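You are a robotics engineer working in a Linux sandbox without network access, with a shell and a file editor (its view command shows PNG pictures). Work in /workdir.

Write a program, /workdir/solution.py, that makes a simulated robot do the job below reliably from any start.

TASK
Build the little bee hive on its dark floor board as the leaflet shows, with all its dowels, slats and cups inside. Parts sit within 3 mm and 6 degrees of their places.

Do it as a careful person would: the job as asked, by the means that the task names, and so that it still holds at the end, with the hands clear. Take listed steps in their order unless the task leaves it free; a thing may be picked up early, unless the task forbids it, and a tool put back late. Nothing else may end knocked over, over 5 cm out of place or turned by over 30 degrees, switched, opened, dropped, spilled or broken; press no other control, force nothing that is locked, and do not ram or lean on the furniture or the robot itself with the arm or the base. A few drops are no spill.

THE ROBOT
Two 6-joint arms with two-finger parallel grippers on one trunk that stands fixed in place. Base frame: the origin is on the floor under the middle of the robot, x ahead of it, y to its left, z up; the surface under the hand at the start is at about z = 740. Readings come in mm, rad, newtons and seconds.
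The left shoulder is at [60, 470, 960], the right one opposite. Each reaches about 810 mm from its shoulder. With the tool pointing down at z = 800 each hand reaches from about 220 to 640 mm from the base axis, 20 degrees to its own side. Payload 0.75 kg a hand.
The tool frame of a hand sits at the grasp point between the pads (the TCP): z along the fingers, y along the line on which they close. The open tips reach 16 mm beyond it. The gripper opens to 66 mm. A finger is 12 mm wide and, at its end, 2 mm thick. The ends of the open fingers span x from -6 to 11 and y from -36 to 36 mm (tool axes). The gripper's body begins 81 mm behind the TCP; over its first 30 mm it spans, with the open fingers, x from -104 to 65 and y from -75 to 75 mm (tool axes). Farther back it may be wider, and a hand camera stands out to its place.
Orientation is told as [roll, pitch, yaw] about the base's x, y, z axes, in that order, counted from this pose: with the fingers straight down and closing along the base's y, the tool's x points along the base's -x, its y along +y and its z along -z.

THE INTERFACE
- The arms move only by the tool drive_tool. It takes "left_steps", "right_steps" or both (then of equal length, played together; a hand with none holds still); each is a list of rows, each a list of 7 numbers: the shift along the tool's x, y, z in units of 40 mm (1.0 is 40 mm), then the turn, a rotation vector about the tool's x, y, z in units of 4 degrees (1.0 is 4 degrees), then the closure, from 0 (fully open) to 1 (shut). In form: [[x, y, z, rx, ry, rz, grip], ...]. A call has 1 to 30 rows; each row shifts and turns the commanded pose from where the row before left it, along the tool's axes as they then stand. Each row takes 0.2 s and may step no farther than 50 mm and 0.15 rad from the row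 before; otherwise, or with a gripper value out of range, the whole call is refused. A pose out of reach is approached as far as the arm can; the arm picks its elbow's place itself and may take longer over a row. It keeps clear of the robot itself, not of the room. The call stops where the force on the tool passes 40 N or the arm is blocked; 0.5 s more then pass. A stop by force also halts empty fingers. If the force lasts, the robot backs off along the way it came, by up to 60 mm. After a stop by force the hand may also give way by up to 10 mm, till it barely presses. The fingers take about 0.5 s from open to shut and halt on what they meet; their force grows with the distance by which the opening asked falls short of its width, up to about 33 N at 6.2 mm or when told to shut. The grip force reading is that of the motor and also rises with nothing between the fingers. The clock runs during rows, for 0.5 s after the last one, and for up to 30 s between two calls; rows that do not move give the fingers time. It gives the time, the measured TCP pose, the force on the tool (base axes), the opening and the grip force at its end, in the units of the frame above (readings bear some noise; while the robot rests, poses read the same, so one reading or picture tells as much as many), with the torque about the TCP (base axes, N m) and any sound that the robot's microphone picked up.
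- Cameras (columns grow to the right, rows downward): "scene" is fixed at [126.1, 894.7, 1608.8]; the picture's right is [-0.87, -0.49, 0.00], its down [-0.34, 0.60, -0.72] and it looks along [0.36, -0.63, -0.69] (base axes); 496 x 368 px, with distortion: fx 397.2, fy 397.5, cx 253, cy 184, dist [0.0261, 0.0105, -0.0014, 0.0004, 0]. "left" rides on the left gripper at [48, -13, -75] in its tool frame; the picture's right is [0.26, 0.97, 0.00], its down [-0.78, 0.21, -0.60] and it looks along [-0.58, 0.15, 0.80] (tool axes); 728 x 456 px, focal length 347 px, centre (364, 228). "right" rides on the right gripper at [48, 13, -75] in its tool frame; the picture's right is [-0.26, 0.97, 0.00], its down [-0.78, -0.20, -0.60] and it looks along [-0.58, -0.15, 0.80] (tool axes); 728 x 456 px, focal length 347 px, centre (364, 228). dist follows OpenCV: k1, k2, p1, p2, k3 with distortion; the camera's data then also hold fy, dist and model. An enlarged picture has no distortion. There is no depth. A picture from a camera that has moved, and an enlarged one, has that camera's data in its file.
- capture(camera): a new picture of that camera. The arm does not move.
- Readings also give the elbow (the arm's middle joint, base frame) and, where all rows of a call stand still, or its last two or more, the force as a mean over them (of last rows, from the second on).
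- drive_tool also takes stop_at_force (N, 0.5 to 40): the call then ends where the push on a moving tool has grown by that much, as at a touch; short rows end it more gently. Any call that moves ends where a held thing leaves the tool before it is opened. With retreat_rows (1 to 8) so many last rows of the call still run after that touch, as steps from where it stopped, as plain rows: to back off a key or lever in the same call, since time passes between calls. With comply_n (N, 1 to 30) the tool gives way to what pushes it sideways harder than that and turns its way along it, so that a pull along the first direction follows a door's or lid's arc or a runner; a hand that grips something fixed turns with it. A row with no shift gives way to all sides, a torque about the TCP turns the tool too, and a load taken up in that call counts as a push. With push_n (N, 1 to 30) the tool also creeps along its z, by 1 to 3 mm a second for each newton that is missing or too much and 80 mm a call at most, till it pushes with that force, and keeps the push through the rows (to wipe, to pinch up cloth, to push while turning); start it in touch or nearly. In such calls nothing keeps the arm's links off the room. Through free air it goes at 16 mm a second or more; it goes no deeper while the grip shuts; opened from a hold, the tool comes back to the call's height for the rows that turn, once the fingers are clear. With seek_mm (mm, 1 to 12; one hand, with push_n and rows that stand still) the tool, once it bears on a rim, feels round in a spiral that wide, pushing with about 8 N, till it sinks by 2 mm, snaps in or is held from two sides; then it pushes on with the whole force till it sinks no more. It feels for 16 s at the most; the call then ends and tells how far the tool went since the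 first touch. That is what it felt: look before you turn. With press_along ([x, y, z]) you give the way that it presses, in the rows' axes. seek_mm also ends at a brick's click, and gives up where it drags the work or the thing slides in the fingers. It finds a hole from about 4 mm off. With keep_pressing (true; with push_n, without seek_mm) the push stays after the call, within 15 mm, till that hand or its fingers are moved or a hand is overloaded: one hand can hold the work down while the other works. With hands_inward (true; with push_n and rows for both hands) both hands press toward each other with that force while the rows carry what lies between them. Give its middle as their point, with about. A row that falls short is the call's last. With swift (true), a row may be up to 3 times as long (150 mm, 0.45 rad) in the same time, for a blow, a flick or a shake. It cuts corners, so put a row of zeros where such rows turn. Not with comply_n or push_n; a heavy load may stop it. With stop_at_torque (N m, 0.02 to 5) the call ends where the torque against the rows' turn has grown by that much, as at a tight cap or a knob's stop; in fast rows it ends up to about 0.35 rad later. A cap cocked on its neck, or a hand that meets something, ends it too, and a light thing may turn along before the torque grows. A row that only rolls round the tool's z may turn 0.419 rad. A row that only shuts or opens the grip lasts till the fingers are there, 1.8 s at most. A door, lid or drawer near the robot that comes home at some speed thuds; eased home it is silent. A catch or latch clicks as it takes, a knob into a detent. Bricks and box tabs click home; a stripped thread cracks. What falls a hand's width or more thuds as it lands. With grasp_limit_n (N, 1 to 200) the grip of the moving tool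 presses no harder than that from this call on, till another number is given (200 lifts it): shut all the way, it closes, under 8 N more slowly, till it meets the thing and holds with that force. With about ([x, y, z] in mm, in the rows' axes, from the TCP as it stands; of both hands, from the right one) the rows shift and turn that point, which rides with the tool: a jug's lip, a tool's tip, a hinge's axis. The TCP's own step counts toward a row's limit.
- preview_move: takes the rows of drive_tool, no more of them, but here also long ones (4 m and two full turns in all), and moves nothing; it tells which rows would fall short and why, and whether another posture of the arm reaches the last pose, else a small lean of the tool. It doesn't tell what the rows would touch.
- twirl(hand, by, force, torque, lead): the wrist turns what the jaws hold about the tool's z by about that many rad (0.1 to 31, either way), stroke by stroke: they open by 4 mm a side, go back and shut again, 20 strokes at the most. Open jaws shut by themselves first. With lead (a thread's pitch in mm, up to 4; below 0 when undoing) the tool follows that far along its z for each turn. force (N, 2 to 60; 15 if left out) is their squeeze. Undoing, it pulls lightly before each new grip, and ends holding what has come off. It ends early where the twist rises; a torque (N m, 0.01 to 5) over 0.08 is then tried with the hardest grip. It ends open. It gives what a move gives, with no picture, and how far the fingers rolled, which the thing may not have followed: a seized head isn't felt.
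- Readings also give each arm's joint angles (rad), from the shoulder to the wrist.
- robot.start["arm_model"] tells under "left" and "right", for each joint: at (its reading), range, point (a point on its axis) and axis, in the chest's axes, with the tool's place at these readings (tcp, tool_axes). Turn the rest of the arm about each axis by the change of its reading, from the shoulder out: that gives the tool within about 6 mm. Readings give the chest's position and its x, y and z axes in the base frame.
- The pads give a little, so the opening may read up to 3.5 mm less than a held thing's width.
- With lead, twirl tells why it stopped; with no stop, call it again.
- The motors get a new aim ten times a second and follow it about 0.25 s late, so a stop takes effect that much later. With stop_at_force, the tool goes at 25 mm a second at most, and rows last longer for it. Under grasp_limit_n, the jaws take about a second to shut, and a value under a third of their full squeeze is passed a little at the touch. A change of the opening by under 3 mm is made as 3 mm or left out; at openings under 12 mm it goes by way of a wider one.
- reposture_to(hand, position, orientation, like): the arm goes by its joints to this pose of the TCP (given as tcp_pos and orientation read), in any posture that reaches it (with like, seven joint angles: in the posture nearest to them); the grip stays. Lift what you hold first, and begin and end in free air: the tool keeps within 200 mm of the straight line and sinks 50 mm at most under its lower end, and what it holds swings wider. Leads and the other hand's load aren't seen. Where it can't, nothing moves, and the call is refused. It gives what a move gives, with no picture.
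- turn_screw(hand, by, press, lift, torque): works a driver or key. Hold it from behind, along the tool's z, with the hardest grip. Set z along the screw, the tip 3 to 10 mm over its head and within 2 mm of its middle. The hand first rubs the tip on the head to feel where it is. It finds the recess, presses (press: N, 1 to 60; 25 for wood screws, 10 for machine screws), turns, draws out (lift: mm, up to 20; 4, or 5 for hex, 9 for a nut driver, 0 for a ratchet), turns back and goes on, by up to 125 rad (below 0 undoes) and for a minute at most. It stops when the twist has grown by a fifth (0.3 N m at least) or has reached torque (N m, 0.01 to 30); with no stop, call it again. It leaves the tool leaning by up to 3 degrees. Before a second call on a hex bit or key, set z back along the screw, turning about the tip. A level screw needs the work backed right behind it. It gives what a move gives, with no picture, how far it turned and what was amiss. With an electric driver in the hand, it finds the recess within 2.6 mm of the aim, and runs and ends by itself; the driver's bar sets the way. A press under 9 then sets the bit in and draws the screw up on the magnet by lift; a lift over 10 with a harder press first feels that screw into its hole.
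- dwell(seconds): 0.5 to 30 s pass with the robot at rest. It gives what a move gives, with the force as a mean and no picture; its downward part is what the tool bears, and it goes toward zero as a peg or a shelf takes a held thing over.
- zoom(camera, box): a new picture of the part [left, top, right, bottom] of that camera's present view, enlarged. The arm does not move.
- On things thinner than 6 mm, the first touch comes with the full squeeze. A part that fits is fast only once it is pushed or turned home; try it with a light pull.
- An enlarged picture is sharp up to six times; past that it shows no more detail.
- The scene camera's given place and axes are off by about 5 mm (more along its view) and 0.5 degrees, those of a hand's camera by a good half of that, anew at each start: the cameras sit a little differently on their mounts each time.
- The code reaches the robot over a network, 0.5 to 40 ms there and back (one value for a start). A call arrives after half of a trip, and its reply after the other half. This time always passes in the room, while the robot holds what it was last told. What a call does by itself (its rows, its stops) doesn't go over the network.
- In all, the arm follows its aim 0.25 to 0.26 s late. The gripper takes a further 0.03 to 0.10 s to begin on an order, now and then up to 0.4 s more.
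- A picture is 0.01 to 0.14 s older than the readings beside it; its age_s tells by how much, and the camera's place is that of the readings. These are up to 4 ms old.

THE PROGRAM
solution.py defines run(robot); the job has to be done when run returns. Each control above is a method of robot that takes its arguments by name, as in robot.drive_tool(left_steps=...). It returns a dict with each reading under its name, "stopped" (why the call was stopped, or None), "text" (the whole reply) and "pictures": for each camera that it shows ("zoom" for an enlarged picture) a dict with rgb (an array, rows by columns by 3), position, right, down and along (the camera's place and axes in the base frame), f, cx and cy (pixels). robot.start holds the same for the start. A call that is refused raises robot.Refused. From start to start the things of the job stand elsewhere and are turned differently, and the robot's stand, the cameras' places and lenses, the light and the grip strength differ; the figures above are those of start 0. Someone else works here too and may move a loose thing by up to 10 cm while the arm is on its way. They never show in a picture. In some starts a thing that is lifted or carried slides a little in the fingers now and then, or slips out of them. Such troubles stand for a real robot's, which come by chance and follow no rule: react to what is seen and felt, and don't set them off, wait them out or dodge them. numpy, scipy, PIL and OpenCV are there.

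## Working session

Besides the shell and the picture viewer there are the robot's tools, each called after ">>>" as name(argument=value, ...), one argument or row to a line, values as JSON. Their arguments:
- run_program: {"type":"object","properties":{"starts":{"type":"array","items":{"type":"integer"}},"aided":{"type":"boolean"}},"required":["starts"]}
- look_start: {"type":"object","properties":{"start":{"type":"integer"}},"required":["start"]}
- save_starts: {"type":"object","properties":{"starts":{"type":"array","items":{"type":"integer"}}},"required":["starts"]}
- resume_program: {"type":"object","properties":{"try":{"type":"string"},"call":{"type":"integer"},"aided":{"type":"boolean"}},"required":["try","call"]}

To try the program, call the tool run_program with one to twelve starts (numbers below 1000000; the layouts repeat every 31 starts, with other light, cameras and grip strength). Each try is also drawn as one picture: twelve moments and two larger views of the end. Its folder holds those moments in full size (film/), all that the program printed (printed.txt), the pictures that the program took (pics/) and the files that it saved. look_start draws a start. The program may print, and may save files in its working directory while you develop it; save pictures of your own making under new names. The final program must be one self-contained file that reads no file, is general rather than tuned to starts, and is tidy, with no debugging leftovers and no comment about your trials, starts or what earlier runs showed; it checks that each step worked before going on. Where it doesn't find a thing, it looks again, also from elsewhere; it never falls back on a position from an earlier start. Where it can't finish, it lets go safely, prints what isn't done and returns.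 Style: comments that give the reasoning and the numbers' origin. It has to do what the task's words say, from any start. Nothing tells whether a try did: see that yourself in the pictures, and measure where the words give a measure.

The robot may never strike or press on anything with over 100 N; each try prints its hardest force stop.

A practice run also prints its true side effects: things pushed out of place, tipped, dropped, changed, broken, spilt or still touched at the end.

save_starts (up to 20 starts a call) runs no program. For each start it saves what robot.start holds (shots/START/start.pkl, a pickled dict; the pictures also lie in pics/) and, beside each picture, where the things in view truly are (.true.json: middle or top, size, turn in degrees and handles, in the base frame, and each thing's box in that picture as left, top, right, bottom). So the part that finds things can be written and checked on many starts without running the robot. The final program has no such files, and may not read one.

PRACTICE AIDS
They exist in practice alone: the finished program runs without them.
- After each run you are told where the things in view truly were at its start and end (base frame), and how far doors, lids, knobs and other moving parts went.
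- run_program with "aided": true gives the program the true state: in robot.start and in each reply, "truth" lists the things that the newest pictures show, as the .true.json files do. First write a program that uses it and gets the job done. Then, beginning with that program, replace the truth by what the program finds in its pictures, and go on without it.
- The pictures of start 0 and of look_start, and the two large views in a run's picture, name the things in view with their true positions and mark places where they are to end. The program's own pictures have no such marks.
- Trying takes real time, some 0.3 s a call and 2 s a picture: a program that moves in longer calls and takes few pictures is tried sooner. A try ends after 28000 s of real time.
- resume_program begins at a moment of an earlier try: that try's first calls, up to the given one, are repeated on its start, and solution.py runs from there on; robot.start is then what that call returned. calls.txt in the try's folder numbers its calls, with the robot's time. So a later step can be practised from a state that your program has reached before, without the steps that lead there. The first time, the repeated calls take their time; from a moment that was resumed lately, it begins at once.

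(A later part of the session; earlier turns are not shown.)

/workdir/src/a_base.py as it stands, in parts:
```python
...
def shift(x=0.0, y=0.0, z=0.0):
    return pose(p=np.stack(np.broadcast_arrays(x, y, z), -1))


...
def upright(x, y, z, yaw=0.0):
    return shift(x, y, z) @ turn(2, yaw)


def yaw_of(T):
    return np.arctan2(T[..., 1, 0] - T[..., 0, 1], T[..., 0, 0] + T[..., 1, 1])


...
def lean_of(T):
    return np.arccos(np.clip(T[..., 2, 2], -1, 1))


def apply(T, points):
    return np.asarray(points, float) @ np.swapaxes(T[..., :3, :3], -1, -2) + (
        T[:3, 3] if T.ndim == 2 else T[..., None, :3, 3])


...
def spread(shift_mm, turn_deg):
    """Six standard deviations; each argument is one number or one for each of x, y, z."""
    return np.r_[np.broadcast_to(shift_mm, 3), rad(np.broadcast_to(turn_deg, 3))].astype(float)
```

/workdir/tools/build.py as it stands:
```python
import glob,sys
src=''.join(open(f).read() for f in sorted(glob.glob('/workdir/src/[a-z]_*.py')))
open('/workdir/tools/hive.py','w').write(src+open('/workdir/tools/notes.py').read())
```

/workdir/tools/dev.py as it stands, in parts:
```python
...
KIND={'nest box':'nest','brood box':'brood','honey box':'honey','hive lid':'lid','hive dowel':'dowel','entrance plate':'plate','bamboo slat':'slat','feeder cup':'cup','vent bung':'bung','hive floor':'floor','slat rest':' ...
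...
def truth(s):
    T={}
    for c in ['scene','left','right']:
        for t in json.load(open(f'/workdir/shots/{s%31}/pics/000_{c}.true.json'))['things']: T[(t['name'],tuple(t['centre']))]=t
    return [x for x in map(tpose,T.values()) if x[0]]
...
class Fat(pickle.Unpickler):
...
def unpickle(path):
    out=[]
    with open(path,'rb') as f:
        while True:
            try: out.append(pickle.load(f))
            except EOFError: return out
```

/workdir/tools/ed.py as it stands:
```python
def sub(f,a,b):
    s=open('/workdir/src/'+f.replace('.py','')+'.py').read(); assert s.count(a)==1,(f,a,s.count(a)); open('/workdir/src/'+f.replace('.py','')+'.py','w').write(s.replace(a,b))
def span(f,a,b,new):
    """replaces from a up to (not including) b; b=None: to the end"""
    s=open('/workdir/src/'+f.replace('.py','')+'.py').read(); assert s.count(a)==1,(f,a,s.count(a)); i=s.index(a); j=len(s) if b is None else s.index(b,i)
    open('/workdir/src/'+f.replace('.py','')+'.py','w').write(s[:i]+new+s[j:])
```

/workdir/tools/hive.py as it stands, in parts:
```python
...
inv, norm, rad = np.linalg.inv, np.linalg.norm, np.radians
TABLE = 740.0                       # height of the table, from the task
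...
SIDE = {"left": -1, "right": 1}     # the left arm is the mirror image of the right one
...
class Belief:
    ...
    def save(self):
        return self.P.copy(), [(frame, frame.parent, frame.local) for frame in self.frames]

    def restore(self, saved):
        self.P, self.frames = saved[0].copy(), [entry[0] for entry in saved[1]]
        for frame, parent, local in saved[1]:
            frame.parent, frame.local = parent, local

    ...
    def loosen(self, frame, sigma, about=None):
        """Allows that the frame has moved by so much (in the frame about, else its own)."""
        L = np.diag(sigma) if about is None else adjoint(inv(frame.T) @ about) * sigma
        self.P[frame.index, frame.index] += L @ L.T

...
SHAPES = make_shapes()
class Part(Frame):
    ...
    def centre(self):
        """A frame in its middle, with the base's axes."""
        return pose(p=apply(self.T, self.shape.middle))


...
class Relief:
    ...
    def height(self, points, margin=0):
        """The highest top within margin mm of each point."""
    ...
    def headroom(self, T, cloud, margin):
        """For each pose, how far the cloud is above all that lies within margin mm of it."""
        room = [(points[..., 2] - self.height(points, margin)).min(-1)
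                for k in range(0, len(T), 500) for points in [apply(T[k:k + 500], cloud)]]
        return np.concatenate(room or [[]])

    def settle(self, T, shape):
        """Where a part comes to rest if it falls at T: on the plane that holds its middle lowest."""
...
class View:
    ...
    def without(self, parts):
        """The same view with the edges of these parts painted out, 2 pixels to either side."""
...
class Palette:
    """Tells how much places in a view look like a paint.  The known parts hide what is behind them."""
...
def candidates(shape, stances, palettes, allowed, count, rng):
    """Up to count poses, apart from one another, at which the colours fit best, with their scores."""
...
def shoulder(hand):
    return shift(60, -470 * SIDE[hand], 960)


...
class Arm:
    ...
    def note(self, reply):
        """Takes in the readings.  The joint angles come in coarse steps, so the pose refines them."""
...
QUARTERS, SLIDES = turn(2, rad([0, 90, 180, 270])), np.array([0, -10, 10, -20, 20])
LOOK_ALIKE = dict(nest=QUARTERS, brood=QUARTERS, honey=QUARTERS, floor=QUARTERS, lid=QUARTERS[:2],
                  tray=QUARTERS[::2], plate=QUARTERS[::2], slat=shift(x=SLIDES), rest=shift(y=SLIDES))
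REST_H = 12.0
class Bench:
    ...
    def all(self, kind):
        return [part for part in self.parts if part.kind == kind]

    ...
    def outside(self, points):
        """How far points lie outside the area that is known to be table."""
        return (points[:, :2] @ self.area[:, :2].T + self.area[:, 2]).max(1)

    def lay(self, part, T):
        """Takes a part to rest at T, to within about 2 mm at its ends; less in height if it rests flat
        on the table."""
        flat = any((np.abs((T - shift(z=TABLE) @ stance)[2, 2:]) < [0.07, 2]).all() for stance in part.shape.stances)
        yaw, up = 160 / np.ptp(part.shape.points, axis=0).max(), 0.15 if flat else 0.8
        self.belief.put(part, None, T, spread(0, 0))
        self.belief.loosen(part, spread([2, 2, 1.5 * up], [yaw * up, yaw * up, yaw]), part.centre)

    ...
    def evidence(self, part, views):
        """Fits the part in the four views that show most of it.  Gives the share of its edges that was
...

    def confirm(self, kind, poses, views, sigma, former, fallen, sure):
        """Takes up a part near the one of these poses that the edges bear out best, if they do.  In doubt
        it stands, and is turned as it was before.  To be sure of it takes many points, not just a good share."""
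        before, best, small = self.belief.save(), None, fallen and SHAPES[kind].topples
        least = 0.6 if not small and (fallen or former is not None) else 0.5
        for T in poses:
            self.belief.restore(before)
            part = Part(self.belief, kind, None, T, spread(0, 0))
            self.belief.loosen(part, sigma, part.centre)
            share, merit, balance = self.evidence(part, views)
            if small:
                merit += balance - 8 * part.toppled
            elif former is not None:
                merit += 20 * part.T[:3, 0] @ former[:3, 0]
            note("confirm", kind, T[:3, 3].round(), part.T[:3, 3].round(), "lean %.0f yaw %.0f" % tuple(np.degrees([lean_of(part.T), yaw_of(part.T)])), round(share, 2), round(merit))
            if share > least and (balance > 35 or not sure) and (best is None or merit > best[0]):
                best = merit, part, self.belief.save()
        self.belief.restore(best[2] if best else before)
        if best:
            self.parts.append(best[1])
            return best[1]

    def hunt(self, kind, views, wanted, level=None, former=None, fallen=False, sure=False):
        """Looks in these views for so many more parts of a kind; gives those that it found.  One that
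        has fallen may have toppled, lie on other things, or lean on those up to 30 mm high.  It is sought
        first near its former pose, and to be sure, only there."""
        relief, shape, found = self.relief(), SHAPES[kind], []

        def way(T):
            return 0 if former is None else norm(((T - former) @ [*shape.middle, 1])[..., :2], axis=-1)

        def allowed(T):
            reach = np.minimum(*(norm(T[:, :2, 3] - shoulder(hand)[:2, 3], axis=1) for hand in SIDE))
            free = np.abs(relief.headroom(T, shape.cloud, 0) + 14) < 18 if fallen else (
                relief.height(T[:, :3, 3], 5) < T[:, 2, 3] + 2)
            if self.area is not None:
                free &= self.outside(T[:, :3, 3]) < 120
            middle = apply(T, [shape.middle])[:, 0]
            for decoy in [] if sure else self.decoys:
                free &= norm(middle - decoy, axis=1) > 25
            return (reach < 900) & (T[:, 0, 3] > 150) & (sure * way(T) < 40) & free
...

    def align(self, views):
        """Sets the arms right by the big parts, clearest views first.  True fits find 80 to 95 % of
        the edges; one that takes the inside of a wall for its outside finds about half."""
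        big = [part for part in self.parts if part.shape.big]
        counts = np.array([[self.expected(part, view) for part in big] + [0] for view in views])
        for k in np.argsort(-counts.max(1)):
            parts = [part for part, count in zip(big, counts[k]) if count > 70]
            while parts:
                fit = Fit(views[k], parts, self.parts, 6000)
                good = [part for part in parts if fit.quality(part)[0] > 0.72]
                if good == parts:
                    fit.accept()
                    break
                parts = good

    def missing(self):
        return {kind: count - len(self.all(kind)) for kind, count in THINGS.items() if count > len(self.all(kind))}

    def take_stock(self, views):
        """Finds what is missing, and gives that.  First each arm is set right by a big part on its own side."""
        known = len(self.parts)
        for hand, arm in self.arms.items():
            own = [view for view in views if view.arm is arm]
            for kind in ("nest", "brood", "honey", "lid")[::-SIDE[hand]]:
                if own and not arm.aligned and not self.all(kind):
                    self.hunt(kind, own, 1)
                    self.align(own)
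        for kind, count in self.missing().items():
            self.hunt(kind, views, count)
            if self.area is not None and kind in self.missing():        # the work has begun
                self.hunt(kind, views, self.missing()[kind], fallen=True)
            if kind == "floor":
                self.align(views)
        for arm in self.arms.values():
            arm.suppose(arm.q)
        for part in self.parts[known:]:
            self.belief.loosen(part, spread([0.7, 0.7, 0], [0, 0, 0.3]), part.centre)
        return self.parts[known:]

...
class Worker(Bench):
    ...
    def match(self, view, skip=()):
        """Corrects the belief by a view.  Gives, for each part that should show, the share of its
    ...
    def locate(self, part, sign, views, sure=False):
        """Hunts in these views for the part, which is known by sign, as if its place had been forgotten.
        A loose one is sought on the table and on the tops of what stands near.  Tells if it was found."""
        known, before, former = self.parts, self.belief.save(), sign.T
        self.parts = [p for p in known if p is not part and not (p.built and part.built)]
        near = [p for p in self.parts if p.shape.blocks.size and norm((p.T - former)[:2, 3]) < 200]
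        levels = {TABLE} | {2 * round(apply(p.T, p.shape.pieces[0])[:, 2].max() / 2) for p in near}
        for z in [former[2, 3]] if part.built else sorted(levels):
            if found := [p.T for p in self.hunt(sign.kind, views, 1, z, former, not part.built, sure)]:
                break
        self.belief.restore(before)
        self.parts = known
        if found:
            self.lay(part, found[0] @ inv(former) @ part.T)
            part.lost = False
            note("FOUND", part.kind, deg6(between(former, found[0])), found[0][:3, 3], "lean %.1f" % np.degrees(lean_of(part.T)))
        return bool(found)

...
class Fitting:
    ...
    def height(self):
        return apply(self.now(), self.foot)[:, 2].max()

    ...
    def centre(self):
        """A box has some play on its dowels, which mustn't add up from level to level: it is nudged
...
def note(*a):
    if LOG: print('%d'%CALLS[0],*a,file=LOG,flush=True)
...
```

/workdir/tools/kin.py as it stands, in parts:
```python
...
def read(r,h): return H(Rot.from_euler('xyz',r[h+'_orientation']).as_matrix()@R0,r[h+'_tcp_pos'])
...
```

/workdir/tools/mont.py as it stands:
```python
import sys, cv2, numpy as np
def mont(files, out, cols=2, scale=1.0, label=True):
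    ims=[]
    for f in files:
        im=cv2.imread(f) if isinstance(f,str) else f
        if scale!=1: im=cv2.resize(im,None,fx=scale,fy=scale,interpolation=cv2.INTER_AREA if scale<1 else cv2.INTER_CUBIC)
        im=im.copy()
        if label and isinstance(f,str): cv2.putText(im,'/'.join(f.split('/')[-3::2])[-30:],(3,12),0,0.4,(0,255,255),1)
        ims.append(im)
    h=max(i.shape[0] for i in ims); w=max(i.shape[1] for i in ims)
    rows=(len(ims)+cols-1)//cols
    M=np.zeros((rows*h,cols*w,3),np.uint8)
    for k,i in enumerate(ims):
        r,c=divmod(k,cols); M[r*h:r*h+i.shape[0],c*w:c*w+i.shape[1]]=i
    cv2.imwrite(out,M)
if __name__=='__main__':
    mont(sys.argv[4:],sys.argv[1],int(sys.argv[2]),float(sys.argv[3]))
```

```bash
cd /workdir; for s in 348 349 352 353 354 355 356 357; do echo == $s; grep "DROPPED\|FOUND\|TROUBLE\|LEG\|REPLY" runs/048_start$s/log.txt | grep -v "let fall" | uniq | sed -n '/DROPPED/,$p' | sed 's/FOUND \([a-z]*\) \[[^]]*\]/F \1/; s/  */ /g; s/\.0,/,/g; s/\.0\]/]/g; s/tilts.*//; s/gap 0.0//' | grep -v "LEG \(nest\|plate\)" | cut -c1-150 | head -27; done
```

```text
== 348
109 DROPPED dowel row 12 [496.0 186.3 818.1]  [([351, 323, 755], 85, 0), ([505, 0, 771], -153, 0), ([391, 53, 755], -105, 0), ([513, 199, 745], 81, 90
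117 F dowel [521.4 196.2 745] lean 90.0
123 F dowel [521.9 196.1 745.1] lean 90.1
123 LEG dowel left Righting cost 13 lean 90 > 90 
145 F dowel [372.3 521.0 745.1] lean 90.0
145 LEG dowel left Righting cost 5 lean 90 > 0 
170 F dowel [368.1 534.3 740] lean 0.0
170 LEG dowel left True tilt 20 [385.0 53.1 740] [499.1 139.9 756.6]
206 REPLY stopped in row 5 (left hand): the held thing left the tool; the commanded pose is now the measured one left joints allow a turn about the to
206 TROUBLE the left arm was stopped: stopped in row 5 (left hand): the held thing left the tool; the commanded pose is now the measured one
214 F nest [614.5 278.7 740] lean 0.0
276 LEG slat right False tilt 10 [398.2 -79.5 751.9] [343.5 -9.3 740]
289 DROPPED slat row 7 [366.6 -37.3 812.3]  [([383, -45, 746], 161, 90), ([405, -120, 756], -90, 0), ([405, -162, 756], -90, 0)]
297 F slat [376.3 -49.5 744.1] lean 33.3
304 F slat [377.0 -42.2 740] lean 0.0
317 F slat [376.9 -42.9 740] lean 0.0
323 F slat [376.8 -42.8 740] lean 0.0
329 F slat [376.7 -42.7 740] lean 0.0
341 F slat [375.8 -41.6 743] lean 6.8
350 F slat [376.9 -42.4 740] lean 0.0
408 LEG slat right False tilt -0 [ 398.1 -120.4 751.9] [343.5 -9.3 740]
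428 LEG slat left True tilt 10 [347.3 -8.5 740] [544.9 107.4 821]
459 LEG slat right False tilt 10 [ 397.9 -162.2 751.9] [343.5 14.4 740]
476 LEG slat left True tilt 20 [343.9 17.6 740] [543.5 71.2 821.1]
== 349
109 DROPPED dowel row 5 [450.3 286.4 818.2]  [([303, 418, 755], -173, 0), ([385, 298, 755], 180, 0)]
117 F dowel [416.1 22.1 740.5] lean 8.0
123 F dowel [413.3 59.9 744] lean 87.8
123 LEG dowel left True tilt 20 [630.0 605.9 740] [464.9 285.9 756.7]
204 LEG slat left True tilt 10 [370.2 37.3 752] [510.6 252.3 821.1]
232 LEG dowel right Righting cost 15 lean 87 > 90 
258 F dowel [ 484.6 -112.8 744.9] lean 89.9
264 F slat [ 441.1 -143.1 740] lean 0.0
270 F slat [ 447.0 -143.4 740] lean 0.0
277 F slat [ 434.7 -143.3 740] lean 0.0
283 F slat [ 453.1 -171.5 764.7] lean 26.0
292 F slat [ 438.2 -144.7 740] lean 0.0
298 F slat [ 440.1 -153.2 740] lean 0.0
371 LEG dowel right Righting cost 9 lean 90 > 90 
373 TROUBLE something isn't where it was
379 F slat [ 439.6 -146.7 742.5] lean 26.4
386 F slat [ 444.5 -156.5 746.2] lean 34.5
389 LEG dowel right Righting cost 11 lean 90 > 90 
391 TROUBLE something isn't where it was
397 F dowel [485.9 -84.7 745] lean 90.0
403 F dowel [485.5 -83.8 744.9] lean 90.0
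403 LEG dowel right Righting cost 5 lean 90 > 0 
405 TROUBLE something isn't where it was
411 F slat [ 437.7 -147.0 753.6] lean 27.8
418 F slat [ 443.5 -138.0 743.8] lean 30.6
424 F slat [ 439.1 -167.3 760] lean 34.0
430 F slat [ 440.0 -147.6 747.9] lean 2.5
== 352
108 DROPPED dowel row 10 [456.9 295.0 821.2]  [([396, 396, 755], -25, 0), ([391, 342, 755], 172, 0), ([452, 320, 745], 32, 90), ([437, 212, 755], -141
116 F dowel [438.3 336.2 745] lean 90.0
122 F dowel [439.4 335.9 745] lean 89.9
122 LEG dowel left Righting cost 12 lean 90 > 90 
144 F dowel [396.3 498.3 745] lean 90.0
144 LEG dowel left Righting cost 5 lean 90 > 0 
169 F dowel [438.1 535.7 739.9] lean 0.1
169 LEG dowel left True tilt 20 [385.5 345.2 740] [448.3 92.8 756.6]
245 LEG slat right True tilt 41 [ 358.8 -144.5 752] [493.0 59.5 821.2]
258 DROPPED slat row 12 [491.5 48.7 858.8]  [([480, 18, 807], -91, 65)]
332 LEG slat right False tilt 10 [ 361.1 -186.4 751.9] [295.7 -33.1 740]
348 LEG slat left True tilt 10 [295.3 -34.9 740] [491.4 59.5 821.2]
415 LEG slat right True tilt 35 [ 365.9 -228.0 751.9] [490.4 23.8 821.2]
== 353
83 DROPPED dowel row 2 [354.8 150.0 820.7]  [([365, 170, 745], 110, 90), ([318, 115, 755], -87, 0), ([268, 310, 755], 166, 0)]
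91 F dowel [346.2 163.8 744.9] lean 90.0
97 F dowel [374.4 174.5 745.1] lean 90.0
97 LEG dowel left Righting cost 11 lean 90 > 90 
120 F dowel [348.1 219.1 745] lean 90.0
120 LEG dowel left Righting cost 6 lean 90 > 0 
146 F dowel [343.4 180.3 740] lean 0.1
146 LEG dowel left True tilt 20 [313.5 114.2 740] [451.1 49.6 756.8]
170 LEG dowel left True tilt 10 [343.4 180.3 740] [450.8 189.7 756.5]
246 LEG slat left True tilt 10 [347.7 -47.9 752] [496.9 156.8 821.3]
258 DROPPED slat row 11 [487.0 143.5 878.6]  [([484, 105, 806], 135, 153)]
266 F slat [478.9 100.0 798.5] lean 27.2
272 F slat [478.8 102.8 801.7] lean 27.7
272 LEG slat left True tilt 20 [478.8 102.8 801.7] [496.8 156.5 821.2]
300 LEG slat right False tilt 10 [364.0 -86.0 751.9] [319.6 -9.3 740]
317 LEG slat left True tilt 10 [319.9 -11.1 740] [494.5 120.8 821.3]
375 LEG slat right False tilt 10 [ 380.5 -124.5 751.9] [319.6 -9.3 740]
388 DROPPED slat row 4 [ 376.1 -104.7 828]  [([390, -141, 751], -119, 8)]
396 F slat [ 386.0 -142.8 744.7] lean 22.3
403 F slat [ 385.6 -142.1 746.5] lean 7.5
403 LEG slat left True tilt 35 [ 385.6 -142.1 746.5] [495.1 83.7 821.3]
440 LEG dowel left True tilt 10 [380.3 540.3 740] [448.6 51.2 817]
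== 354
83 DROPPED dowel row 8 [392.4 -70.9 816.6]  [([342, 90, 755], 15, 0), ([300, 66, 755], -102, 0)]
91 F dowel [363.6 23.3 746] lean 90.6
97 F dowel [307.0 61.0 739.6] lean 0.7
103 F dowel [350.5 86.0 739.8] lean 3.7
109 F dowel [348.5 84.7 740.2] lean 0.5
109 LEG dowel right True tilt 20 [348.5 84.7 740.2] [460.2 -57.1 756.7]
139 F dowel [387.8 189.7 743.5] lean 87.6
145 F dowel [412.8 135.6 740.9] lean 77.7
151 F dowel [342.4 20.7 743.4] lean 83.9
160 F dowel [ 307.4 -142.2 740.4] lean 74.5
166 F dowel [ 305.8 -163.6 750.8] lean 92.2
166 LEG dowel right Righting cost 14 lean 92 > 90 
190 F dowel [ 349.4 -287.0 745] lean 90.0
196 F slat [ 290.4 -261.9 741] lean 4.4
202 F slat [ 297.7 -265.0 752.4] lean 0.6
208 F slat [ 287.6 -224.2 749.5] lean 2.9
215 F slat [ 258.8 -240.5 749.6] lean 30.7
221 F slat [ 304.6 -306.7 740] lean 0.0
227 F slat [ 308.8 -310.3 740] lean 0.0
245 F rest [ 297.9 -264.9 741.2] lean 0.1
245 LEG dowel right Righting cost 6 lean 90 > 0 
247 TROUBLE something isn't where it was
259 F slat [ 306.4 -304.7 751] lean 0.9
265 F slat [ 307.0 -305.4 752.2] lean 0.2
265 LEG dowel right Righting cost 13 lean 90 > 90 
267 TROUBLE something isn't where it was
273 F slat [ 286.6 -225.4 751.4] lean 0.2
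== 355
207 DROPPED slat row 13 [ 427.4 -132.5 822.8]  [([490, -133, 756], -104, 0), ([480, -175, 756], -105, 0), ([429, -142, 755], 70, 171)]
215 F slat [ 437.6 -144.3 748] lean 7.8
222 F slat [ 435.5 -144.4 751.1] lean 8.9
222 LEG slat right False tilt 10 [ 435.5 -144.4 751.1] [343.5 14.4 740]
238 LEG slat left True tilt 10 [343.6 13.1 740] [557.9 103.3 821.1]
282 LEG slat right False tilt 10 [ 485.6 -177.8 752] [343.5 -33.1 740]
299 LEG slat left True tilt 28 [343.8 -34.8 740] [558.3 69.1 821.1]
341 LEG slat right True tilt 46 [ 495.9 -136.0 752.1] [555.0 32.9 821.2]
354 DROPPED slat row 8 [544.8 22.6 863.7]  [([520, 2, 834], -90, 0), ([548, 71, 825], -90, 0), ([549, 107, 825], -89, 180)]
362 F slat [531.0 0.9 823.9] lean 0.7
368 F slat [525.9 -1.3 829.9] lean 1.3
368 LEG slat left True tilt 35 [525.9 -1.3 829.9] [554.9 33.1 821.2]
378 TROUBLE the fingers missed the slat
386 F slat [ 452.2 -178.7 754.5] lean 1.2
== 356
107 DROPPED dowel row 11 [422.9 249.6 820.2]  [([353, 278, 755], 68, 0), ([342, 161, 755], -24, 0), ([373, 311, 745], 134, 90), ([354, 367, 755], -145
115 F dowel [358.2 299.0 745] lean 90.0
121 F dowel [379.4 319.6 745] lean 90.0
121 LEG dowel left Righting cost 24 lean 90 > 90 
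144 F dowel [410.7 385.2 744.9] lean 90.0
150 F bung [350.5 322.5 740] lean 0.0
157 F bung [350.7 322.7 740.1] lean 0.2
157 LEG dowel left Righting cost 6 lean 91 > 0 
182 F dowel [439.2 394.8 740.1] lean 0.1
182 LEG dowel left True tilt 28 [351.0 366.1 740] [497.7 36.8 756.7]
276 LEG slat right True tilt 41 [ 397.3 -235.5 752] [543.0 3.1 821.1]
288 DROPPED slat row 9 [506.8 -31.4 879.8]  [([530, -44, 806], 141, 152)]
363 LEG slat right True tilt 35 [ 400.5 -276.9 752] [543.2 2.8 821.1]
391 LEG slat right True tilt 35 [ 403.5 -318.5 752] [540.4 -34.2 821.2]
== 357
91 DROPPED dowel row 7 [505.5 -7.0 821.6]  [([385, 133, 755], -13, 0), ([502, -17, 785], 104, 0)]
99 F dowel [ 518.5 -144.7 743.7] lean 87.7
105 F dowel [ 425.5 -116.3 741.6] lean 95.3
111 F dowel [ 418.5 -155.0 751.6] lean 79.2
111 LEG dowel right Righting cost 7 lean 79 > 0 
118 TROUBLE the right arm can't reach there
119 LEG dowel right Righting cost 13 lean 88 > 90 
129 TROUBLE the dowel isn't in the hand as it was taken
144 F dowel [ 405.9 -111.7 747.1] lean 91.8
151 F dowel [ 435.9 -183.7 739.9] lean 9.4
158 F dowel [ 459.6 -156.5 745] lean 90.0
164 F dowel [ 438.5 -202.3 744.9] lean 90.0
170 F slat [ 463.3 -126.4 737.7] lean 3.3
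176 F slat [ 462.1 -127.4 740] lean 0.0
182 F cup [ 444.0 -190.5 751.8] lean 81.7
188 F cup [ 441.1 -167.8 740.7] lean 0.5
188 LEG dowel left True tilt 35 [386.0 126.5 740] [505.0 -7.3 756.6]
192 TROUBLE something isn't where it was
198 F dowel [ 416.2 -152.9 745] lean 90.0
204 F dowel [ 424.7 -119.1 747.2] lean 81.3
204 LEG dowel left True tilt 28 [385.8 126.9 740] [504.9 -7.2 756.7]
229 LEG dowel left True tilt 10 [344.2 250.2 740] [506.0 133.2 756.7]
315 LEG slat right False tilt 10 [ 377.7 -195.1 752] [343.5 -9.3 740]
318 TROUBLE something isn't where it was
321 LEG slat right False tilt 10 [ 377.6 -195.0 752] [343.5 -9.3 740]
333 DROPPED slat row 3 [ 381.5 -164.2 811.3]  [([379, -105, 756], -89, 0), ([463, -120, 744], 0, 0), ([379, -185, 751], -137, 8)]
341 F slat [ 376.5 -190.6 746] lean 4.8
```

```bash
cd /workdir; cat > tools/loc_bench.py <<'EOF'
"""offline test of locate() on the looks that followed forced drops"""
import sys; sys.path.insert(0,'/workdir/tools')
from dev import *
import re,glob
def load(p):
    w,c,v=Fat(open(p,'rb')).load()
    if isinstance(v,View): v.smooth=cv2.GaussianBlur(v.rgb.astype(np.float32),(0,0),0.8)
    return w,v
def rebind(v,w):
    v.arm=w.arms[v.arm.hand]; v.camera=v.arm.camera; return v
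def episodes(pattern):
    for d in sorted(glob.glob('/workdir/runs/'+pattern)):
        L=open(d+'/log.txt').read().split('\n'); tr=dict(unpickle(d+'/truth.pkl'))
        for i,l in enumerate(L):
            if 'DROPPED' not in l: continue
            kind=l.split()[2]; looks=[]
            for m in L[i+1:]:
                if ' LEG ' in m or 'DROPPED' in m: break
                g=re.match(r'(\d+)\s+see (search|examine)',m)
                if g and os.path.exists(d+'/ck/v%04d.pkl'%int(g[1])): looks.append((int(g[1]),g[2]))
            yield d,int(l.split()[0]),kind,looks,tr
def target(w,part,calls,tr):
    ts={tuple(t['centre']):t for c in calls for t in tr.get(c,[]) if KIND.get(t['name'])==part.kind}
    others=[p.centre[:3,3] for p in w.all(part.kind) if p is not part]
    ts=[t for c,t in ts.items() if all(norm(np.array(c)-o)>9 for o in others)]
    return min(ts,key=lambda t:norm(np.array(t['centre'])-part.centre[:3,3]),default=None)
def state(d,calls):
    w,v=load(d+'/ck/v%04d.pkl'%calls[-1]); views=[rebind(load(d+'/ck/v%04d.pkl'%c)[1],w) for c in calls[:-1]]+[v]
    return w,views
def judge(part,t,ok):
    if not ok: return 'none'
    e=norm(part.centre[:3,3]-t['centre']) if t else 999
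    return '%s %s lean %.0f err %.0f'%('ok' if e<8 else 'near' if e<25 else 'WRONG',part.centre[:3,3].round(),np.degrees(lean_of(part.T)),e)
if __name__=='__main__':
    pats=sys.argv[1].split(','); only=sys.argv[2] if len(sys.argv)>2 else None
    if os.environ.get('V'): hv.LOG=sys.stdout
    for pat in pats:
      for d,call,kind,looks,tr in episodes(pat):
        if only and only not in(kind,str(call)): continue
        S=[c for c,t in looks if t=='search']; E=[c for c,t in looks if t=='examine']
        if len(S)<2: continue
        w0=load(d+'/ck/v%04d.pkl'%S[0])[0]; idx=[k for k,p in enumerate(w0.parts) if p.kind==kind and p.lost]
        if not idx: continue
        idx=idx[0]; former=w0.parts[idx].T; t=target(w0,w0.parts[idx],S+E+[call],tr); out=[]; t0=time.time()
        for n in range(2,min(len(S),4)+1):
            w,views=state(d,S[:n])
            if len(w.parts)!=len(w0.parts): break
            part=w.parts[idx]; w.lay(part,former); w.decoys=[]; w.match(views[-1],[part])
            out.append('%d: '%n+judge(part,t,w.locate(part,part,views)))
            if 'none' not in out[-1]: break
        for k in range(0,len(E)-1,2):
            w,views=state(d,E[k:k+2])
            if len(w.parts)!=len(w0.parts) or k>2: break
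            part=w.parts[idx]; real=t is not None and norm(part.centre[:3,3]-t['centre'])<25; w.match(views[-1],[part])
            out.append(('close: ' if real else 'decoy: ')+judge(part,t,w.locate(part,part,views,sure=True)))
        print(d[-3:],call,kind,t and (t['centre'],t['tilt']),'|',' | '.join(out),'%.0fs'%(time.time()-t0),flush=True)
EOF
(python3 tools/loc_bench.py '048_start34*,048_start35[01]' > /tmp/b1.txt 2>&1 &) ; python3 tools/loc_bench.py '048_start35[2-7]' > /tmp/b2.txt 2>&1; sleep 5; cat /tmp/b1.txt /tmp/b2.txt | sed 's/\.0\b//g; s/  */ /g' | cut -c1-260
```

```text
346 116 dowel ([383, 145, 745], 90) | 2: ok [381 144 746] lean 89 err 2 | close: ok [381 143 747] lean 90 err 3 2s
346 304 slat ([356, -96, 756], 0) | 2: ok [355 -96 754] lean 1 err 2 | close: WRONG [324 -68 739] lean 28 err 46 1s
347 111 dowel ([402, 273, 785], 0) | 2: WRONG [445 450 755] lean 7 err 185 | decoy: none | decoy: none 7s
348 109 dowel ([513, 199, 745], 90) | 2: ok [507 199 745] lean 90 err 6 | close: ok [507 198 745] lean 90 err 6 2s
348 289 slat ([383, -45, 746], 90) | 2: ok [376 -47 747] lean 33 err 7 | close: none | close: none 4s
349 109 dowel ([385, 298, 755], 0) | 2: WRONG [417 24 755] lean 8 err 276 | decoy: WRONG [413 45 745] lean 88 err 255 1s
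350 110 dowel ([469, 187, 775], 90) | 2: WRONG [531 336 746] lean 89 err 164 | decoy: none | decoy: WRONG [453 439 755] lean 0 err 254 7s
350 237 slat ([414, -24, 752], 173) | 2: none | 3: none | 4: none | close: near [424 -6 752] lean 29 err 20 4s
351 112 dowel ([518, 158, 785], 0) | 2: WRONG [547 -51 756] lean 9 err 213 | decoy: WRONG [542 -92 765] lean 89 err 252 6s
352 108 dowel ([452, 320, 745], 90) | 2: ok [446 324 745] lean 90 err 7 | close: ok [447 323 745] lean 90 err 6 2s
352 258 slat ([480, 18, 807], 65) | 2: none | 3: none | 4: none 4s
353 83 dowel ([365, 170, 745], 90) | 2: ok [360 169 745] lean 90 err 5 | close: ok [360 169 745] lean 90 err 5 2s
353 258 slat ([484, 105, 806], 153) | 2: ok [480 101 802] lean 27 err 7 | close: ok [480 104 805] lean 28 err 4 2s
353 388 slat ([390, -141, 751], 8) | 2: ok [ 387 -142 748] lean 22 err 4 | close: ok [ 386 -142 750] lean 7 err 4 1s
354 83 dowel ([342, 90, 755], 0) | 2: WRONG [351 32 746] lean 91 err 60 | decoy: none | decoy: none 3s
354 764 slat ([371, -219, 751], 7) | 2: ok [ 374 -225 750] lean 12 err 7 | close: ok [ 373 -226 751] lean 38 err 7 1s
354 918 slat ([430, -125, 744], 0) | 2: near [ 435 -132 744] lean 1 err 8 | close: ok [ 434 -131 744] lean 0 err 8 1s
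355 207 slat ([429, -142, 755], 171) | 2: near [ 437 -144 752] lean 8 err 9 | close: ok [ 435 -144 755] lean 9 err 6 1s
355 354 slat ([520, 2, 834], 0) | 2: near [531 1 828] lean 1 err 13 | close: ok [526 -1 834] lean 1 err 7 2s
356 107 dowel ([373, 311, 745], 90) | 2: ok [369 309 745] lean 90 err 4 | close: ok [369 309 745] lean 90 err 5 2s
356 288 slat ([530, -44, 806], 152) | 2: none | 3: none | 4: none 4s
357 91 dowel ([502, -17, 785], 0) | 2: WRONG [ 506 -154 744] lean 88 err 143 | decoy: none | decoy: WRONG [ 433 -154 754] lean 79 err 157 6s
357 333 slat ([379, -185, 751], 8) | 2: ok [ 377 -191 750] lean 5 err 6 | close: near [ 390 -181 743] lean 3 err 14 1s
```

```bash
cd /workdir; for f in runs/04[0-8]*/log.txt runs/03[5-9]*/log.txt; do awk -v f=$f '/ LEG /{k=$3} /left the tool/ && /TROUBLE/{print f,k}' $f; done | sed 's/runs.//; s/.log.txt//' | tr '\n' ';'; echo; ls -d runs/04[0-8]* runs/03[5-9]* | wc -l; ls runs/04[0-8]*/log.txt runs/03[5-9]*/log.txt | wc -l; V=1 python3 tools/loc_bench.py 048_start346 slat | cut -c1-150 | head -30
```

```text
043_start320 brood;046_start322 cup;047_start338 bung;047_start338 bung;048_start347 dowel;048_start348 nest;048_start351 nest;036_start127 dowel;
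92
79
0   see  ne85/245 li89/7 ho93/308 fl96/110 tr86/130 sl77/98 sl73/98 re75/120 pl80/86 cu93/39 cu93/63 bu108/21 do73/41
0 score 1.4
0 confirm slat [355.0 -92.0 752.0] [354.0 -96.0 751.0] lean 1 yaw -155 0.85 -7
0 confirm slat [364.0 -87.0 752.0] [355.0 -96.0 750.0] lean 1 yaw -155 0.86 -6
0 confirm slat [346.0 -96.0 752.0] [354.0 -96.0 750.0] lean 1 yaw -155 0.87 -7
0 confirm slat [373.0 -83.0 752.0] [355.0 -95.0 749.0] lean 1 yaw -154 0.87 -9
0 confirm slat [ 336.0 -100.0  752.0] [ 338.0 -103.0  750.0] lean 1 yaw -155 0.82 -19
0 FOUND slat [  3.5 -12.1  -9.2 -12.1  -5.3 170.0] [355.2 -95.8 750.2] lean 1.0
0   see  ne65/214 ho77/62 fl91/134 tr60/77 sl78/71 sl76/120 re68/80 pl81/50 do72/37 do79/39 do69/24
0 score 0.6
0 confirm slat [339.0 -74.0 747.0] [343.0 -58.0 734.0] lean 28 yaw -154 0.67 -7
0 confirm slat [347.0 -69.0 759.0] [347.0 -69.0 759.0] lean 33 yaw -152 0.51 -9
0 confirm slat [330.0 -79.0 747.0] [324.0 -69.0 735.0] lean 28 yaw -151 0.6 31
0 confirm slat [356.0 -64.0 761.0] [356.0 -64.0 761.0] lean 33 yaw -152 0.38 -10
0 confirm slat [321.0 -83.0 747.0] [316.0 -73.0 735.0] lean 28 yaw -150 0.64 -13
0 FOUND slat [-30.9  26.5 -14.8 -24.5 -10.8   3.1] [324.3 -69.3 735.4] lean 27.7
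346 304 slat ([356.0, -96.0, 756.0], 0) | 2: ok [355.0 -96.0 754.0] lean 1 err 2 | close: WRONG [324.0 -68.0 739.0] lean 28 err 46 1s
```

```bash
cd /workdir; cat > /tmp/e49.py <<'EOF'
import sys; sys.path.insert(0,'/workdir/tools')
from ed import *
span('g_bench','''    def confirm(self''','''    def align(self''','''    def confirm(self, kind, poses, views, sigma, former, fallen, sure):
        """Takes up a part near the one of these poses that the edges bear out best, if they do.  In doubt
        it stands, and is turned as it was before.  To be sure of it takes many points, not just a good share."""
        before, best, small = self.belief.save(), None, fallen and not SHAPES[kind].big
        least = 0.6 if not small and (fallen or former is not None) else 0.5
        for T in poses:
            self.belief.restore(before)
            part = Part(self.belief, kind, None, T, spread(0, 0))
            self.belief.loosen(part, sigma, part.centre)
            share, merit, balance = self.evidence(part, views)
            if small:
                merit += balance - 8 * part.toppled
            elif former is not None:
                merit += 20 * part.T[:3, 0] @ former[:3, 0]
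            sunk = apply(part.T, part.shape.cloud)[:, 2].min() < TABLE - 3.5
            note("confirm", kind, T[:3, 3].round(), part.T[:3, 3].round(), "lean %.0f yaw %.0f" % tuple(np.degrees([lean_of(part.T), yaw_of(part.T)])), round(share, 2), round(balance), round(merit))
            if share > least and (balance > 35 or not sure) and not sunk and (best is None or merit > best[0]):
                best = merit, part, self.belief.save()
        self.belief.restore(best[2] if best else before)
        if best:
            self.parts.append(best[1])
            return best[1]

    def levels(self, near=None):
        """The heights at which a fallen part may lie: the table, and the tops of things (near a pose)."""
        things = [p for p in self.parts if p.shape.blocks.size and p.kind != "leaflet"
                  and (near is None or norm((p.T - near)[:2, 3]) < 200)]
        return sorted({TABLE} | {2 * round(apply(p.T, p.shape.pieces[0])[:, 2].max() / 2) for p in things})

    def hunt(self, kind, views, wanted, levels=None, former=None, fallen=False, sure=False):
        """Looks in these views for so many more parts of a kind; gives those that it found.  One that
        has fallen may have toppled, lie on other things, or lean on those up to 30 mm high.  It is sought
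        first near its former pose, and to be sure, only there."""
        relief, shape, found = self.relief(), SHAPES[kind], []

        def way(T):
            return 0 if former is None else norm(((T - former) @ [*shape.middle, 1])[..., :2], axis=-1)

        def allowed(T):
            reach = np.minimum(*(norm(T[:, :2, 3] - shoulder(hand)[:2, 3], axis=1) for hand in SIDE))
            free = np.abs(relief.headroom(T, shape.cloud, 0) + 14) < 18 if fallen else (
                relief.height(T[:, :3, 3], 5) < T[:, 2, 3] + 2)
            if self.area is not None:
                free &= self.outside(T[:, :3, 3]) < 120
            middle = apply(T, [shape.middle])[:, 0]
            for decoy in [] if sure else self.decoys:
                free &= norm(middle - decoy, axis=1) > 25
            return (reach < 900) & (T[:, 0, 3] > 150) & (sure * way(T) < 40) & free

        levels = levels or [TABLE + REST_H * (kind == "slat")]
        stances = np.array(shape.stances if fallen else [np.eye(4)])
        palettes = [Palette(view, self.parts, self.rng) for view in views]
        aligned, least = views[0].arm.aligned, 0.25
        if fallen and not shape.big:        # a small part has few edges, and those of other things would pass
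            views = [view.without(self.parts) for view in views]
        if kind == "rest":      # it has the table's colour, but lies under the three slats
            slats = np.array([slat.T for slat in self.all("slat")])
            guesses = [(1, upright(*slats[:, :2, 3].mean(0), TABLE, yaw_of(slats[0])), TABLE)] if len(slats) == 3 else []
        elif aligned:
            guesses = [(*guess, z) for z in levels for guess in candidates(
                shape, shift(z=z) @ stances, palettes, allowed, 2 * wanted + 2 + 2 * fallen, self.rng)]
            guesses.sort(key=lambda guess: way(guess[1]) / 250 - guess[0])
            least += 0.04 * len(views)
            # Colours aren't judged in front of a known part, so there the edges alone have to tell.
            if sure and all(guess[0] <= least for guess in guesses):
                guesses = [(1, former, apply(former, shape.cloud)[:, 2].min())]
        else:                   # as yet the views don't agree with one another: each makes its own guess
            guesses = [(*guess, levels[0]) for p in palettes
                       for guess in candidates(shape, shift(z=levels[0]) @ stances, [p], allowed, 1, self.rng)]
            guesses = sorted(guesses, key=lambda guess: -guess[0])[:4]
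        off = 2 + np.ptp(shape.cloud[:, :2], axis=0).mean() / 20 + 15 * (not aligned)
        for score, T, level in guesses:
            if len(found) < wanted and (kind == "rest" or score > least and allowed(T[None])[0]):
                note("score", round(score, 1), level)
                poses = T @ LOOK_ALIKE.get(kind, QUARTERS[:1])
                sigma = spread([off, off, 0.1], [0.1, 0.1, 2 if kind == "rest" else 6])
                uneven = fallen and relief.height(apply(T, shape.cloud), int(off)).max() > TABLE
                if len(stances) > 1:        # colours tell where a small part is, but not how it lies
                    spots = upright(*apply(T, shape.middle)[:2], level, rad(np.arange(0, 360, 30)))
                    poses = [spot @ stance for stance in stances
                             for spot in (spots[:1] if shape.barrels and abs(stance[2, 2]) > 0.9 else spots)]
                    sigma = spread([5, 5, 3], 10) if uneven else spread([5, 5, 0.2], [0.3, 0.3, 10])
                elif uneven:
                    poses, sigma = [relief.settle(T, shape) for T in poses], spread([off, off, 3], [2.5, 2.5, 6])
                if part := self.confirm(kind, poses, views, sigma, former, fallen, sure):
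                    found.append(part)
                    relief = self.relief()
        return found

''')
sub('g_bench','''self.hunt(kind, views, self.missing()[kind], fallen=True)''','''self.hunt(kind, views, self.missing()[kind], self.levels(), fallen=True)''')
span('i_skills','''        near = [p for p in self.parts if p.shape.blocks.size''','''        self.belief.restore(before)
        self.parts = known''','''        levels = [former[2, 3]] if part.built else self.levels(former)
        found = [p.T for p in self.hunt(sign.kind, views, 1, levels, former, not part.built, sure)]
''')
EOF
python3 /tmp/e49.py; python3 tools/build.py; cat > /tmp/bench.sh <<'EOF'
cd /workdir
python3 tools/loc_bench.py '048_start34*,048_start35[01]' $1 > /tmp/b1.txt 2>&1 &
python3 tools/loc_bench.py '048_start35[2-7]' $1 > /tmp/b2.txt 2>&1; wait; cat /tmp/b1.txt /tmp/b2.txt | sed 's/\.0\b//g; s/  */ /g' | cut -c1-260
EOF
bash /tmp/bench.sh
```

```text
346 116 dowel ([383, 145, 745], 90) | 2: ok [382 144 748] lean 90 err 3 | close: ok [382 145 747] lean 91 err 2 2s
346 304 slat ([356, -96, 756], 0) | 2: ok [356 -96 754] lean 1 err 2 | close: ok [354 -96 756] lean 1 err 2 2s
347 111 dowel ([402, 273, 785], 0) | 2: near [407 266 784] lean 6 err 8 | decoy: none | decoy: none 8s
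348 109 dowel ([513, 199, 745], 90) | 2: ok [507 199 745] lean 90 err 6 | close: ok [507 198 745] lean 90 err 6 3s
348 289 slat ([383, -45, 746], 90) | 2: ok [377 -42 744] lean 0 err 7 | close: near [375 -43 748] lean 39 err 8 | close: none 3s
349 109 dowel ([385, 298, 755], 0) | 2: WRONG [417 335 763] lean 106 err 50 | decoy: none 7s
350 110 dowel ([469, 187, 775], 90) | 2: ok [472 188 775] lean 91 err 3 | decoy: none | decoy: none 6s
350 237 slat ([414, -24, 752], 173) | 2: none | 3: none | 4: none | close: near [424 -6 752] lean 29 err 20 3s
351 112 dowel ([518, 158, 785], 0) | 2: ok [512 155 786] lean 3 err 7 | decoy: none 8s
352 108 dowel ([452, 320, 745], 90) | 2: ok [446 324 745] lean 90 err 7 | close: ok [447 323 745] lean 90 err 6 2s
352 258 slat ([480, 18, 807], 65) | 2: none | 3: none | 4: none 3s
353 83 dowel ([365, 170, 745], 90) | 2: ok [360 169 745] lean 90 err 5 | close: ok [360 169 745] lean 90 err 5 2s
353 258 slat ([484, 105, 806], 153) | 2: near [468 90 812] lean 30 err 23 | close: ok [480 104 805] lean 28 err 4 2s
353 388 slat ([390, -141, 751], 8) | 2: ok [ 386 -141 749] lean 7 err 5 | close: ok [ 385 -141 750] lean 7 err 5 1s
354 83 dowel ([342, 90, 755], 0) | 2: WRONG [ 298 -119 757] lean 79 err 214 | decoy: none | decoy: none 3s
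354 764 slat ([371, -219, 751], 7) | 2: ok [ 374 -225 750] lean 12 err 7 | close: near [ 378 -227 749] lean 6 err 11 2s
354 918 slat ([430, -125, 744], 0) | 2: near [ 436 -131 742] lean 2 err 9 | close: ok [ 434 -131 744] lean 0 err 8 2s
355 207 slat ([429, -142, 755], 171) | 2: ok [ 435 -145 754] lean 9 err 7 | close: ok [ 435 -145 755] lean 9 err 6 2s
355 354 slat ([520, 2, 834], 0) | 2: near [532 1 828] lean 1 err 14 | close: ok [526 -1 834] lean 2 err 7 1s
356 107 dowel ([373, 311, 745], 90) | 2: WRONG [450 234 764] lean 87 err 111 | close: ok [369 309 745] lean 90 err 5 3s
356 288 slat ([530, -44, 806], 152) | 2: none | 3: none | 4: none 2s
357 91 dowel ([502, -17, 785], 0) | 2: near [502 -25 786] lean 10 err 8 | decoy: none | decoy: none 14s
357 333 slat ([379, -185, 751], 8) | 2: ok [ 377 -191 750] lean 5 err 6 | close: ok [ 385 -185 755] lean 26 err 7 2s
```

```bash
cd /workdir; for a in "048_start349 dowel" "048_start356 dowel" "048_start354 83"; do V=1 python3 tools/loc_bench.py $a | awk '/confirm/{if($(NF-2)>0.5){print}; next} {print}' | sed 's/\.0\b//g; s/  */ /g' | cut -c1-130 | head -14; done; V=1 python3 tools/loc_bench.py 048_start350 slat | sed 's/\.0\b//g; s/  */ /g' | cut -c1-130 | head -30
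```

```text
0 see ne96/258 ho82/75 fl90/176 tr83/15 sl88/51 sl83/54 sl83/53 re84/29 do76/21
0 score 1.2 758
0 confirm dowel [421 333 763] [422 322 767] lean 106 yaw 109 0.51 1 -7
0 FOUND dowel [ -28 35.3 0.3 -108 20.8 42.6] [422.3 321.8 767.4] lean 106.1
0 see li89/25 ho63/182 sl86/159 sl85/120 sl83/152 re73/52 cu80/45
0 score 1.1 760
0 score 0.8 760
0 score 0.6 752
0 score 0.6 760
0 score 0.5 760
0 score 0.5 760
0 score 0.4 740
0 confirm dowel [404 40 745] [398 38 748] lean 94 yaw 4 0.58 7 -1
0 confirm dowel [417 32 745] [417 30 745] lean 90 yaw 90 0.59 3 -5
0 see ne90/280 br95/299 fl93/64 tr92/185 bu109/38 do77/34 do91/39
0 score 1.5 758
0 score 1.6 758
0 score 1.5 758
0 confirm dowel [437 231 763] [448 219 763] lean 87 yaw 83 0.51 1 -7
0 FOUND dowel [ 25.2 -30.8 7.8 -73.5 51.4 45.6] [448.1 218.8 763] lean 86.6
0 see ne76/156 br92/83 fl82/62 tr93/210 pl78/65 bu85/103 do90/75 do61/14 do88/45
0 score 1.3 740
0 confirm dowel [358 299 745] [358 298 745] lean 90 yaw 44 0.8 98 90
0 confirm dowel [364 294 745] [358 299 745] lean 90 yaw 44 0.8 97 89
0 confirm dowel [384 314 745] [380 319 745] lean 90 yaw -136 0.8 99 91
0 confirm dowel [379 320 745] [379 320 745] lean 90 yaw -136 0.81 100 92
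0 FOUND dowel [ 21.1 20.6 0 0 -0 -179.7] [379.4 319.6 745] lean 90
356 107 dowel ([373, 311, 745], 90) | 2: WRONG [450 234 764] lean 87 err 111 | close: ok [369 309 745] lean 90 err 5 3s
0 see ne65/91 ho78/54 fl94/165 tr90/201 re80/32 pl84/98 cu78/47 do76/32 do63/31
0 score 0.9 752
0 confirm dowel [ 290 -114 757] [ 283 -119 754] lean 79 yaw -1 0.81 12 4
0 confirm dowel [ 320 -114 757] [ 312 -120 760] lean 101 yaw 179 0.81 12 4
0 FOUND dowel [-109.5 -48.2 -11.3 -18.7 111.2 -32.7] [ 283 -119.1 754.5] lean 79.4
0 see ne60/287 br73/127 fl92/237 tr92/137 cu90/101 bu105/35 do77/70 do73/37 do90/10
0 score 1.2 770
0 see ne69/266 ho62/17 fl91/182 tr91/121 sl86/31 re71/36 pl69/124 cu90/89 do80/66 do62/74
0 score 0.3 740
354 83 dowel ([342, 90, 755], 0) | 2: WRONG [ 298 -119 757] lean 79 err 214 | decoy: none | decoy: none 3s
0 see ne94/392 ho92/122 fl77/131 tr95/214 pl71/30 do99/12
0 score 0.4 770
0 confirm slat [379 288 764] [379 288 764] lean 31 yaw 111 0.18 -104 -119
0 confirm slat [383 279 765] [383 279 765] lean 7 yaw 111 0.14 -124 -148
0 confirm slat [376 297 758] [376 297 758] lean 0 yaw 111 0.2 -94 -109
0 confirm slat [386 269 765] [386 269 765] lean 5 yaw 111 0.18 -97 -113
0 confirm slat [372 307 758] [372 307 758] lean 0 yaw 111 0.24 -81 -103
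0 see ne96/397 li116/13 ho87/57 fl74/47 pl88/8
0 see ne90/233 fl86/88 tr96/70 bu94/20 do94/32
0 score 0.7 824
0 confirm slat [430 123 830] [430 123 830] lean 0 yaw 87 0.22 -105 -120
0 confirm slat [429 113 830] [429 113 830] lean 1 yaw 87 0.21 -109 -138
0 confirm slat [431 133 830] [431 133 830] lean 0 yaw 87 0.21 -151 -192
0 confirm slat [429 103 830] [429 103 830] lean 1 yaw 87 0.28 -76 -90
0 confirm slat [431 143 830] [431 143 830] lean 0 yaw 87 0.19 -169 -215
0 see li97/146 ho91/171 fl79/10 sl83/44 sl88/67 re84/148 cu90/19 cu80/47
0 score 0.9 740
0 confirm slat [430 -26 750] [425 -8 749] lean 29 yaw -148 0.6 46 24
0 confirm slat [439 -21 758] [438 -19 751] lean 41 yaw -130 0.42 -40 -43
0 confirm slat [422 -32 751] [431 -40 750] lean 35 yaw -143 0.38 -68 -93
0 confirm slat [447 -15 756] [447 -15 756] lean 33 yaw -146 0.46 -14 -22
0 confirm slat [414 -37 752] [417 -29 742] lean 17 yaw -153 0.47 -17 -34
0 FOUND slat [ 7.9 17.1 -0.1 -16.6 -11.9 3.6] [424.6 -8 748.9] lean 29
350 237 slat ([414, -24, 752], 173) | 2: none | 3: none | 4: none | close: near [424 -6 752] lean 29 err 20 3s
```

```bash
cd /workdir; cat tools/mont.py | head -20; python3 - <<'EOF'
import sys; sys.path.insert(0,'tools')
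from loc_bench import *
ims=[]
for s,cs in ((349,(114,117)),(350,(242,245)),(356,(293,296)),(352,(263,266))):
    d='runs/048_start%d'%s; have=sorted(int(f[1:5]) for f in os.listdir(d+'/ck') if f[0]=='v')
    for c in cs:
        c=min(have,key=lambda h:abs(h-c)); im=load(d+'/ck/v%04d.pkl'%c)[1].rgb[:,:,::-1].copy(); cv2.putText(im,'%d %d'%(s,c),(4,20),0,.7,(0,0,255),2); ims.append(im)
cv2.imwrite('view/m.jpg',np.vstack([np.hstack(ims[k:k+2]) for k in range(0,8,2)]))
EOF
```

```text
import sys, cv2, numpy as np
def mont(files, out, cols=2, scale=1.0, label=True):
    ims=[]
    for f in files:
        im=cv2.imread(f) if isinstance(f,str) else f
        if scale!=1: im=cv2.resize(im,None,fx=scale,fy=scale,interpolation=cv2.INTER_AREA if scale<1 else cv2.INTER_CUBIC)
        im=im.copy()
        if label and isinstance(f,str): cv2.putText(im,'/'.join(f.split('/')[-3::2])[-30:],(3,12),0,0.4,(0,255,255),1)
        ims.append(im)
    h=max(i.shape[0] for i in ims); w=max(i.shape[1] for i in ims)
    rows=(len(ims)+cols-1)//cols
    M=np.zeros((rows*h,cols*w,3),np.uint8)
    for k,i in enumerate(ims):
        r,c=divmod(k,cols); M[r*h:r*h+i.shape[0],c*w:c*w+i.shape[1]]=i
    cv2.imwrite(out,M)
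if __name__=='__main__':
    mont(sys.argv[4:],sys.argv[1],int(sys.argv[2]),float(sys.argv[3]))
```

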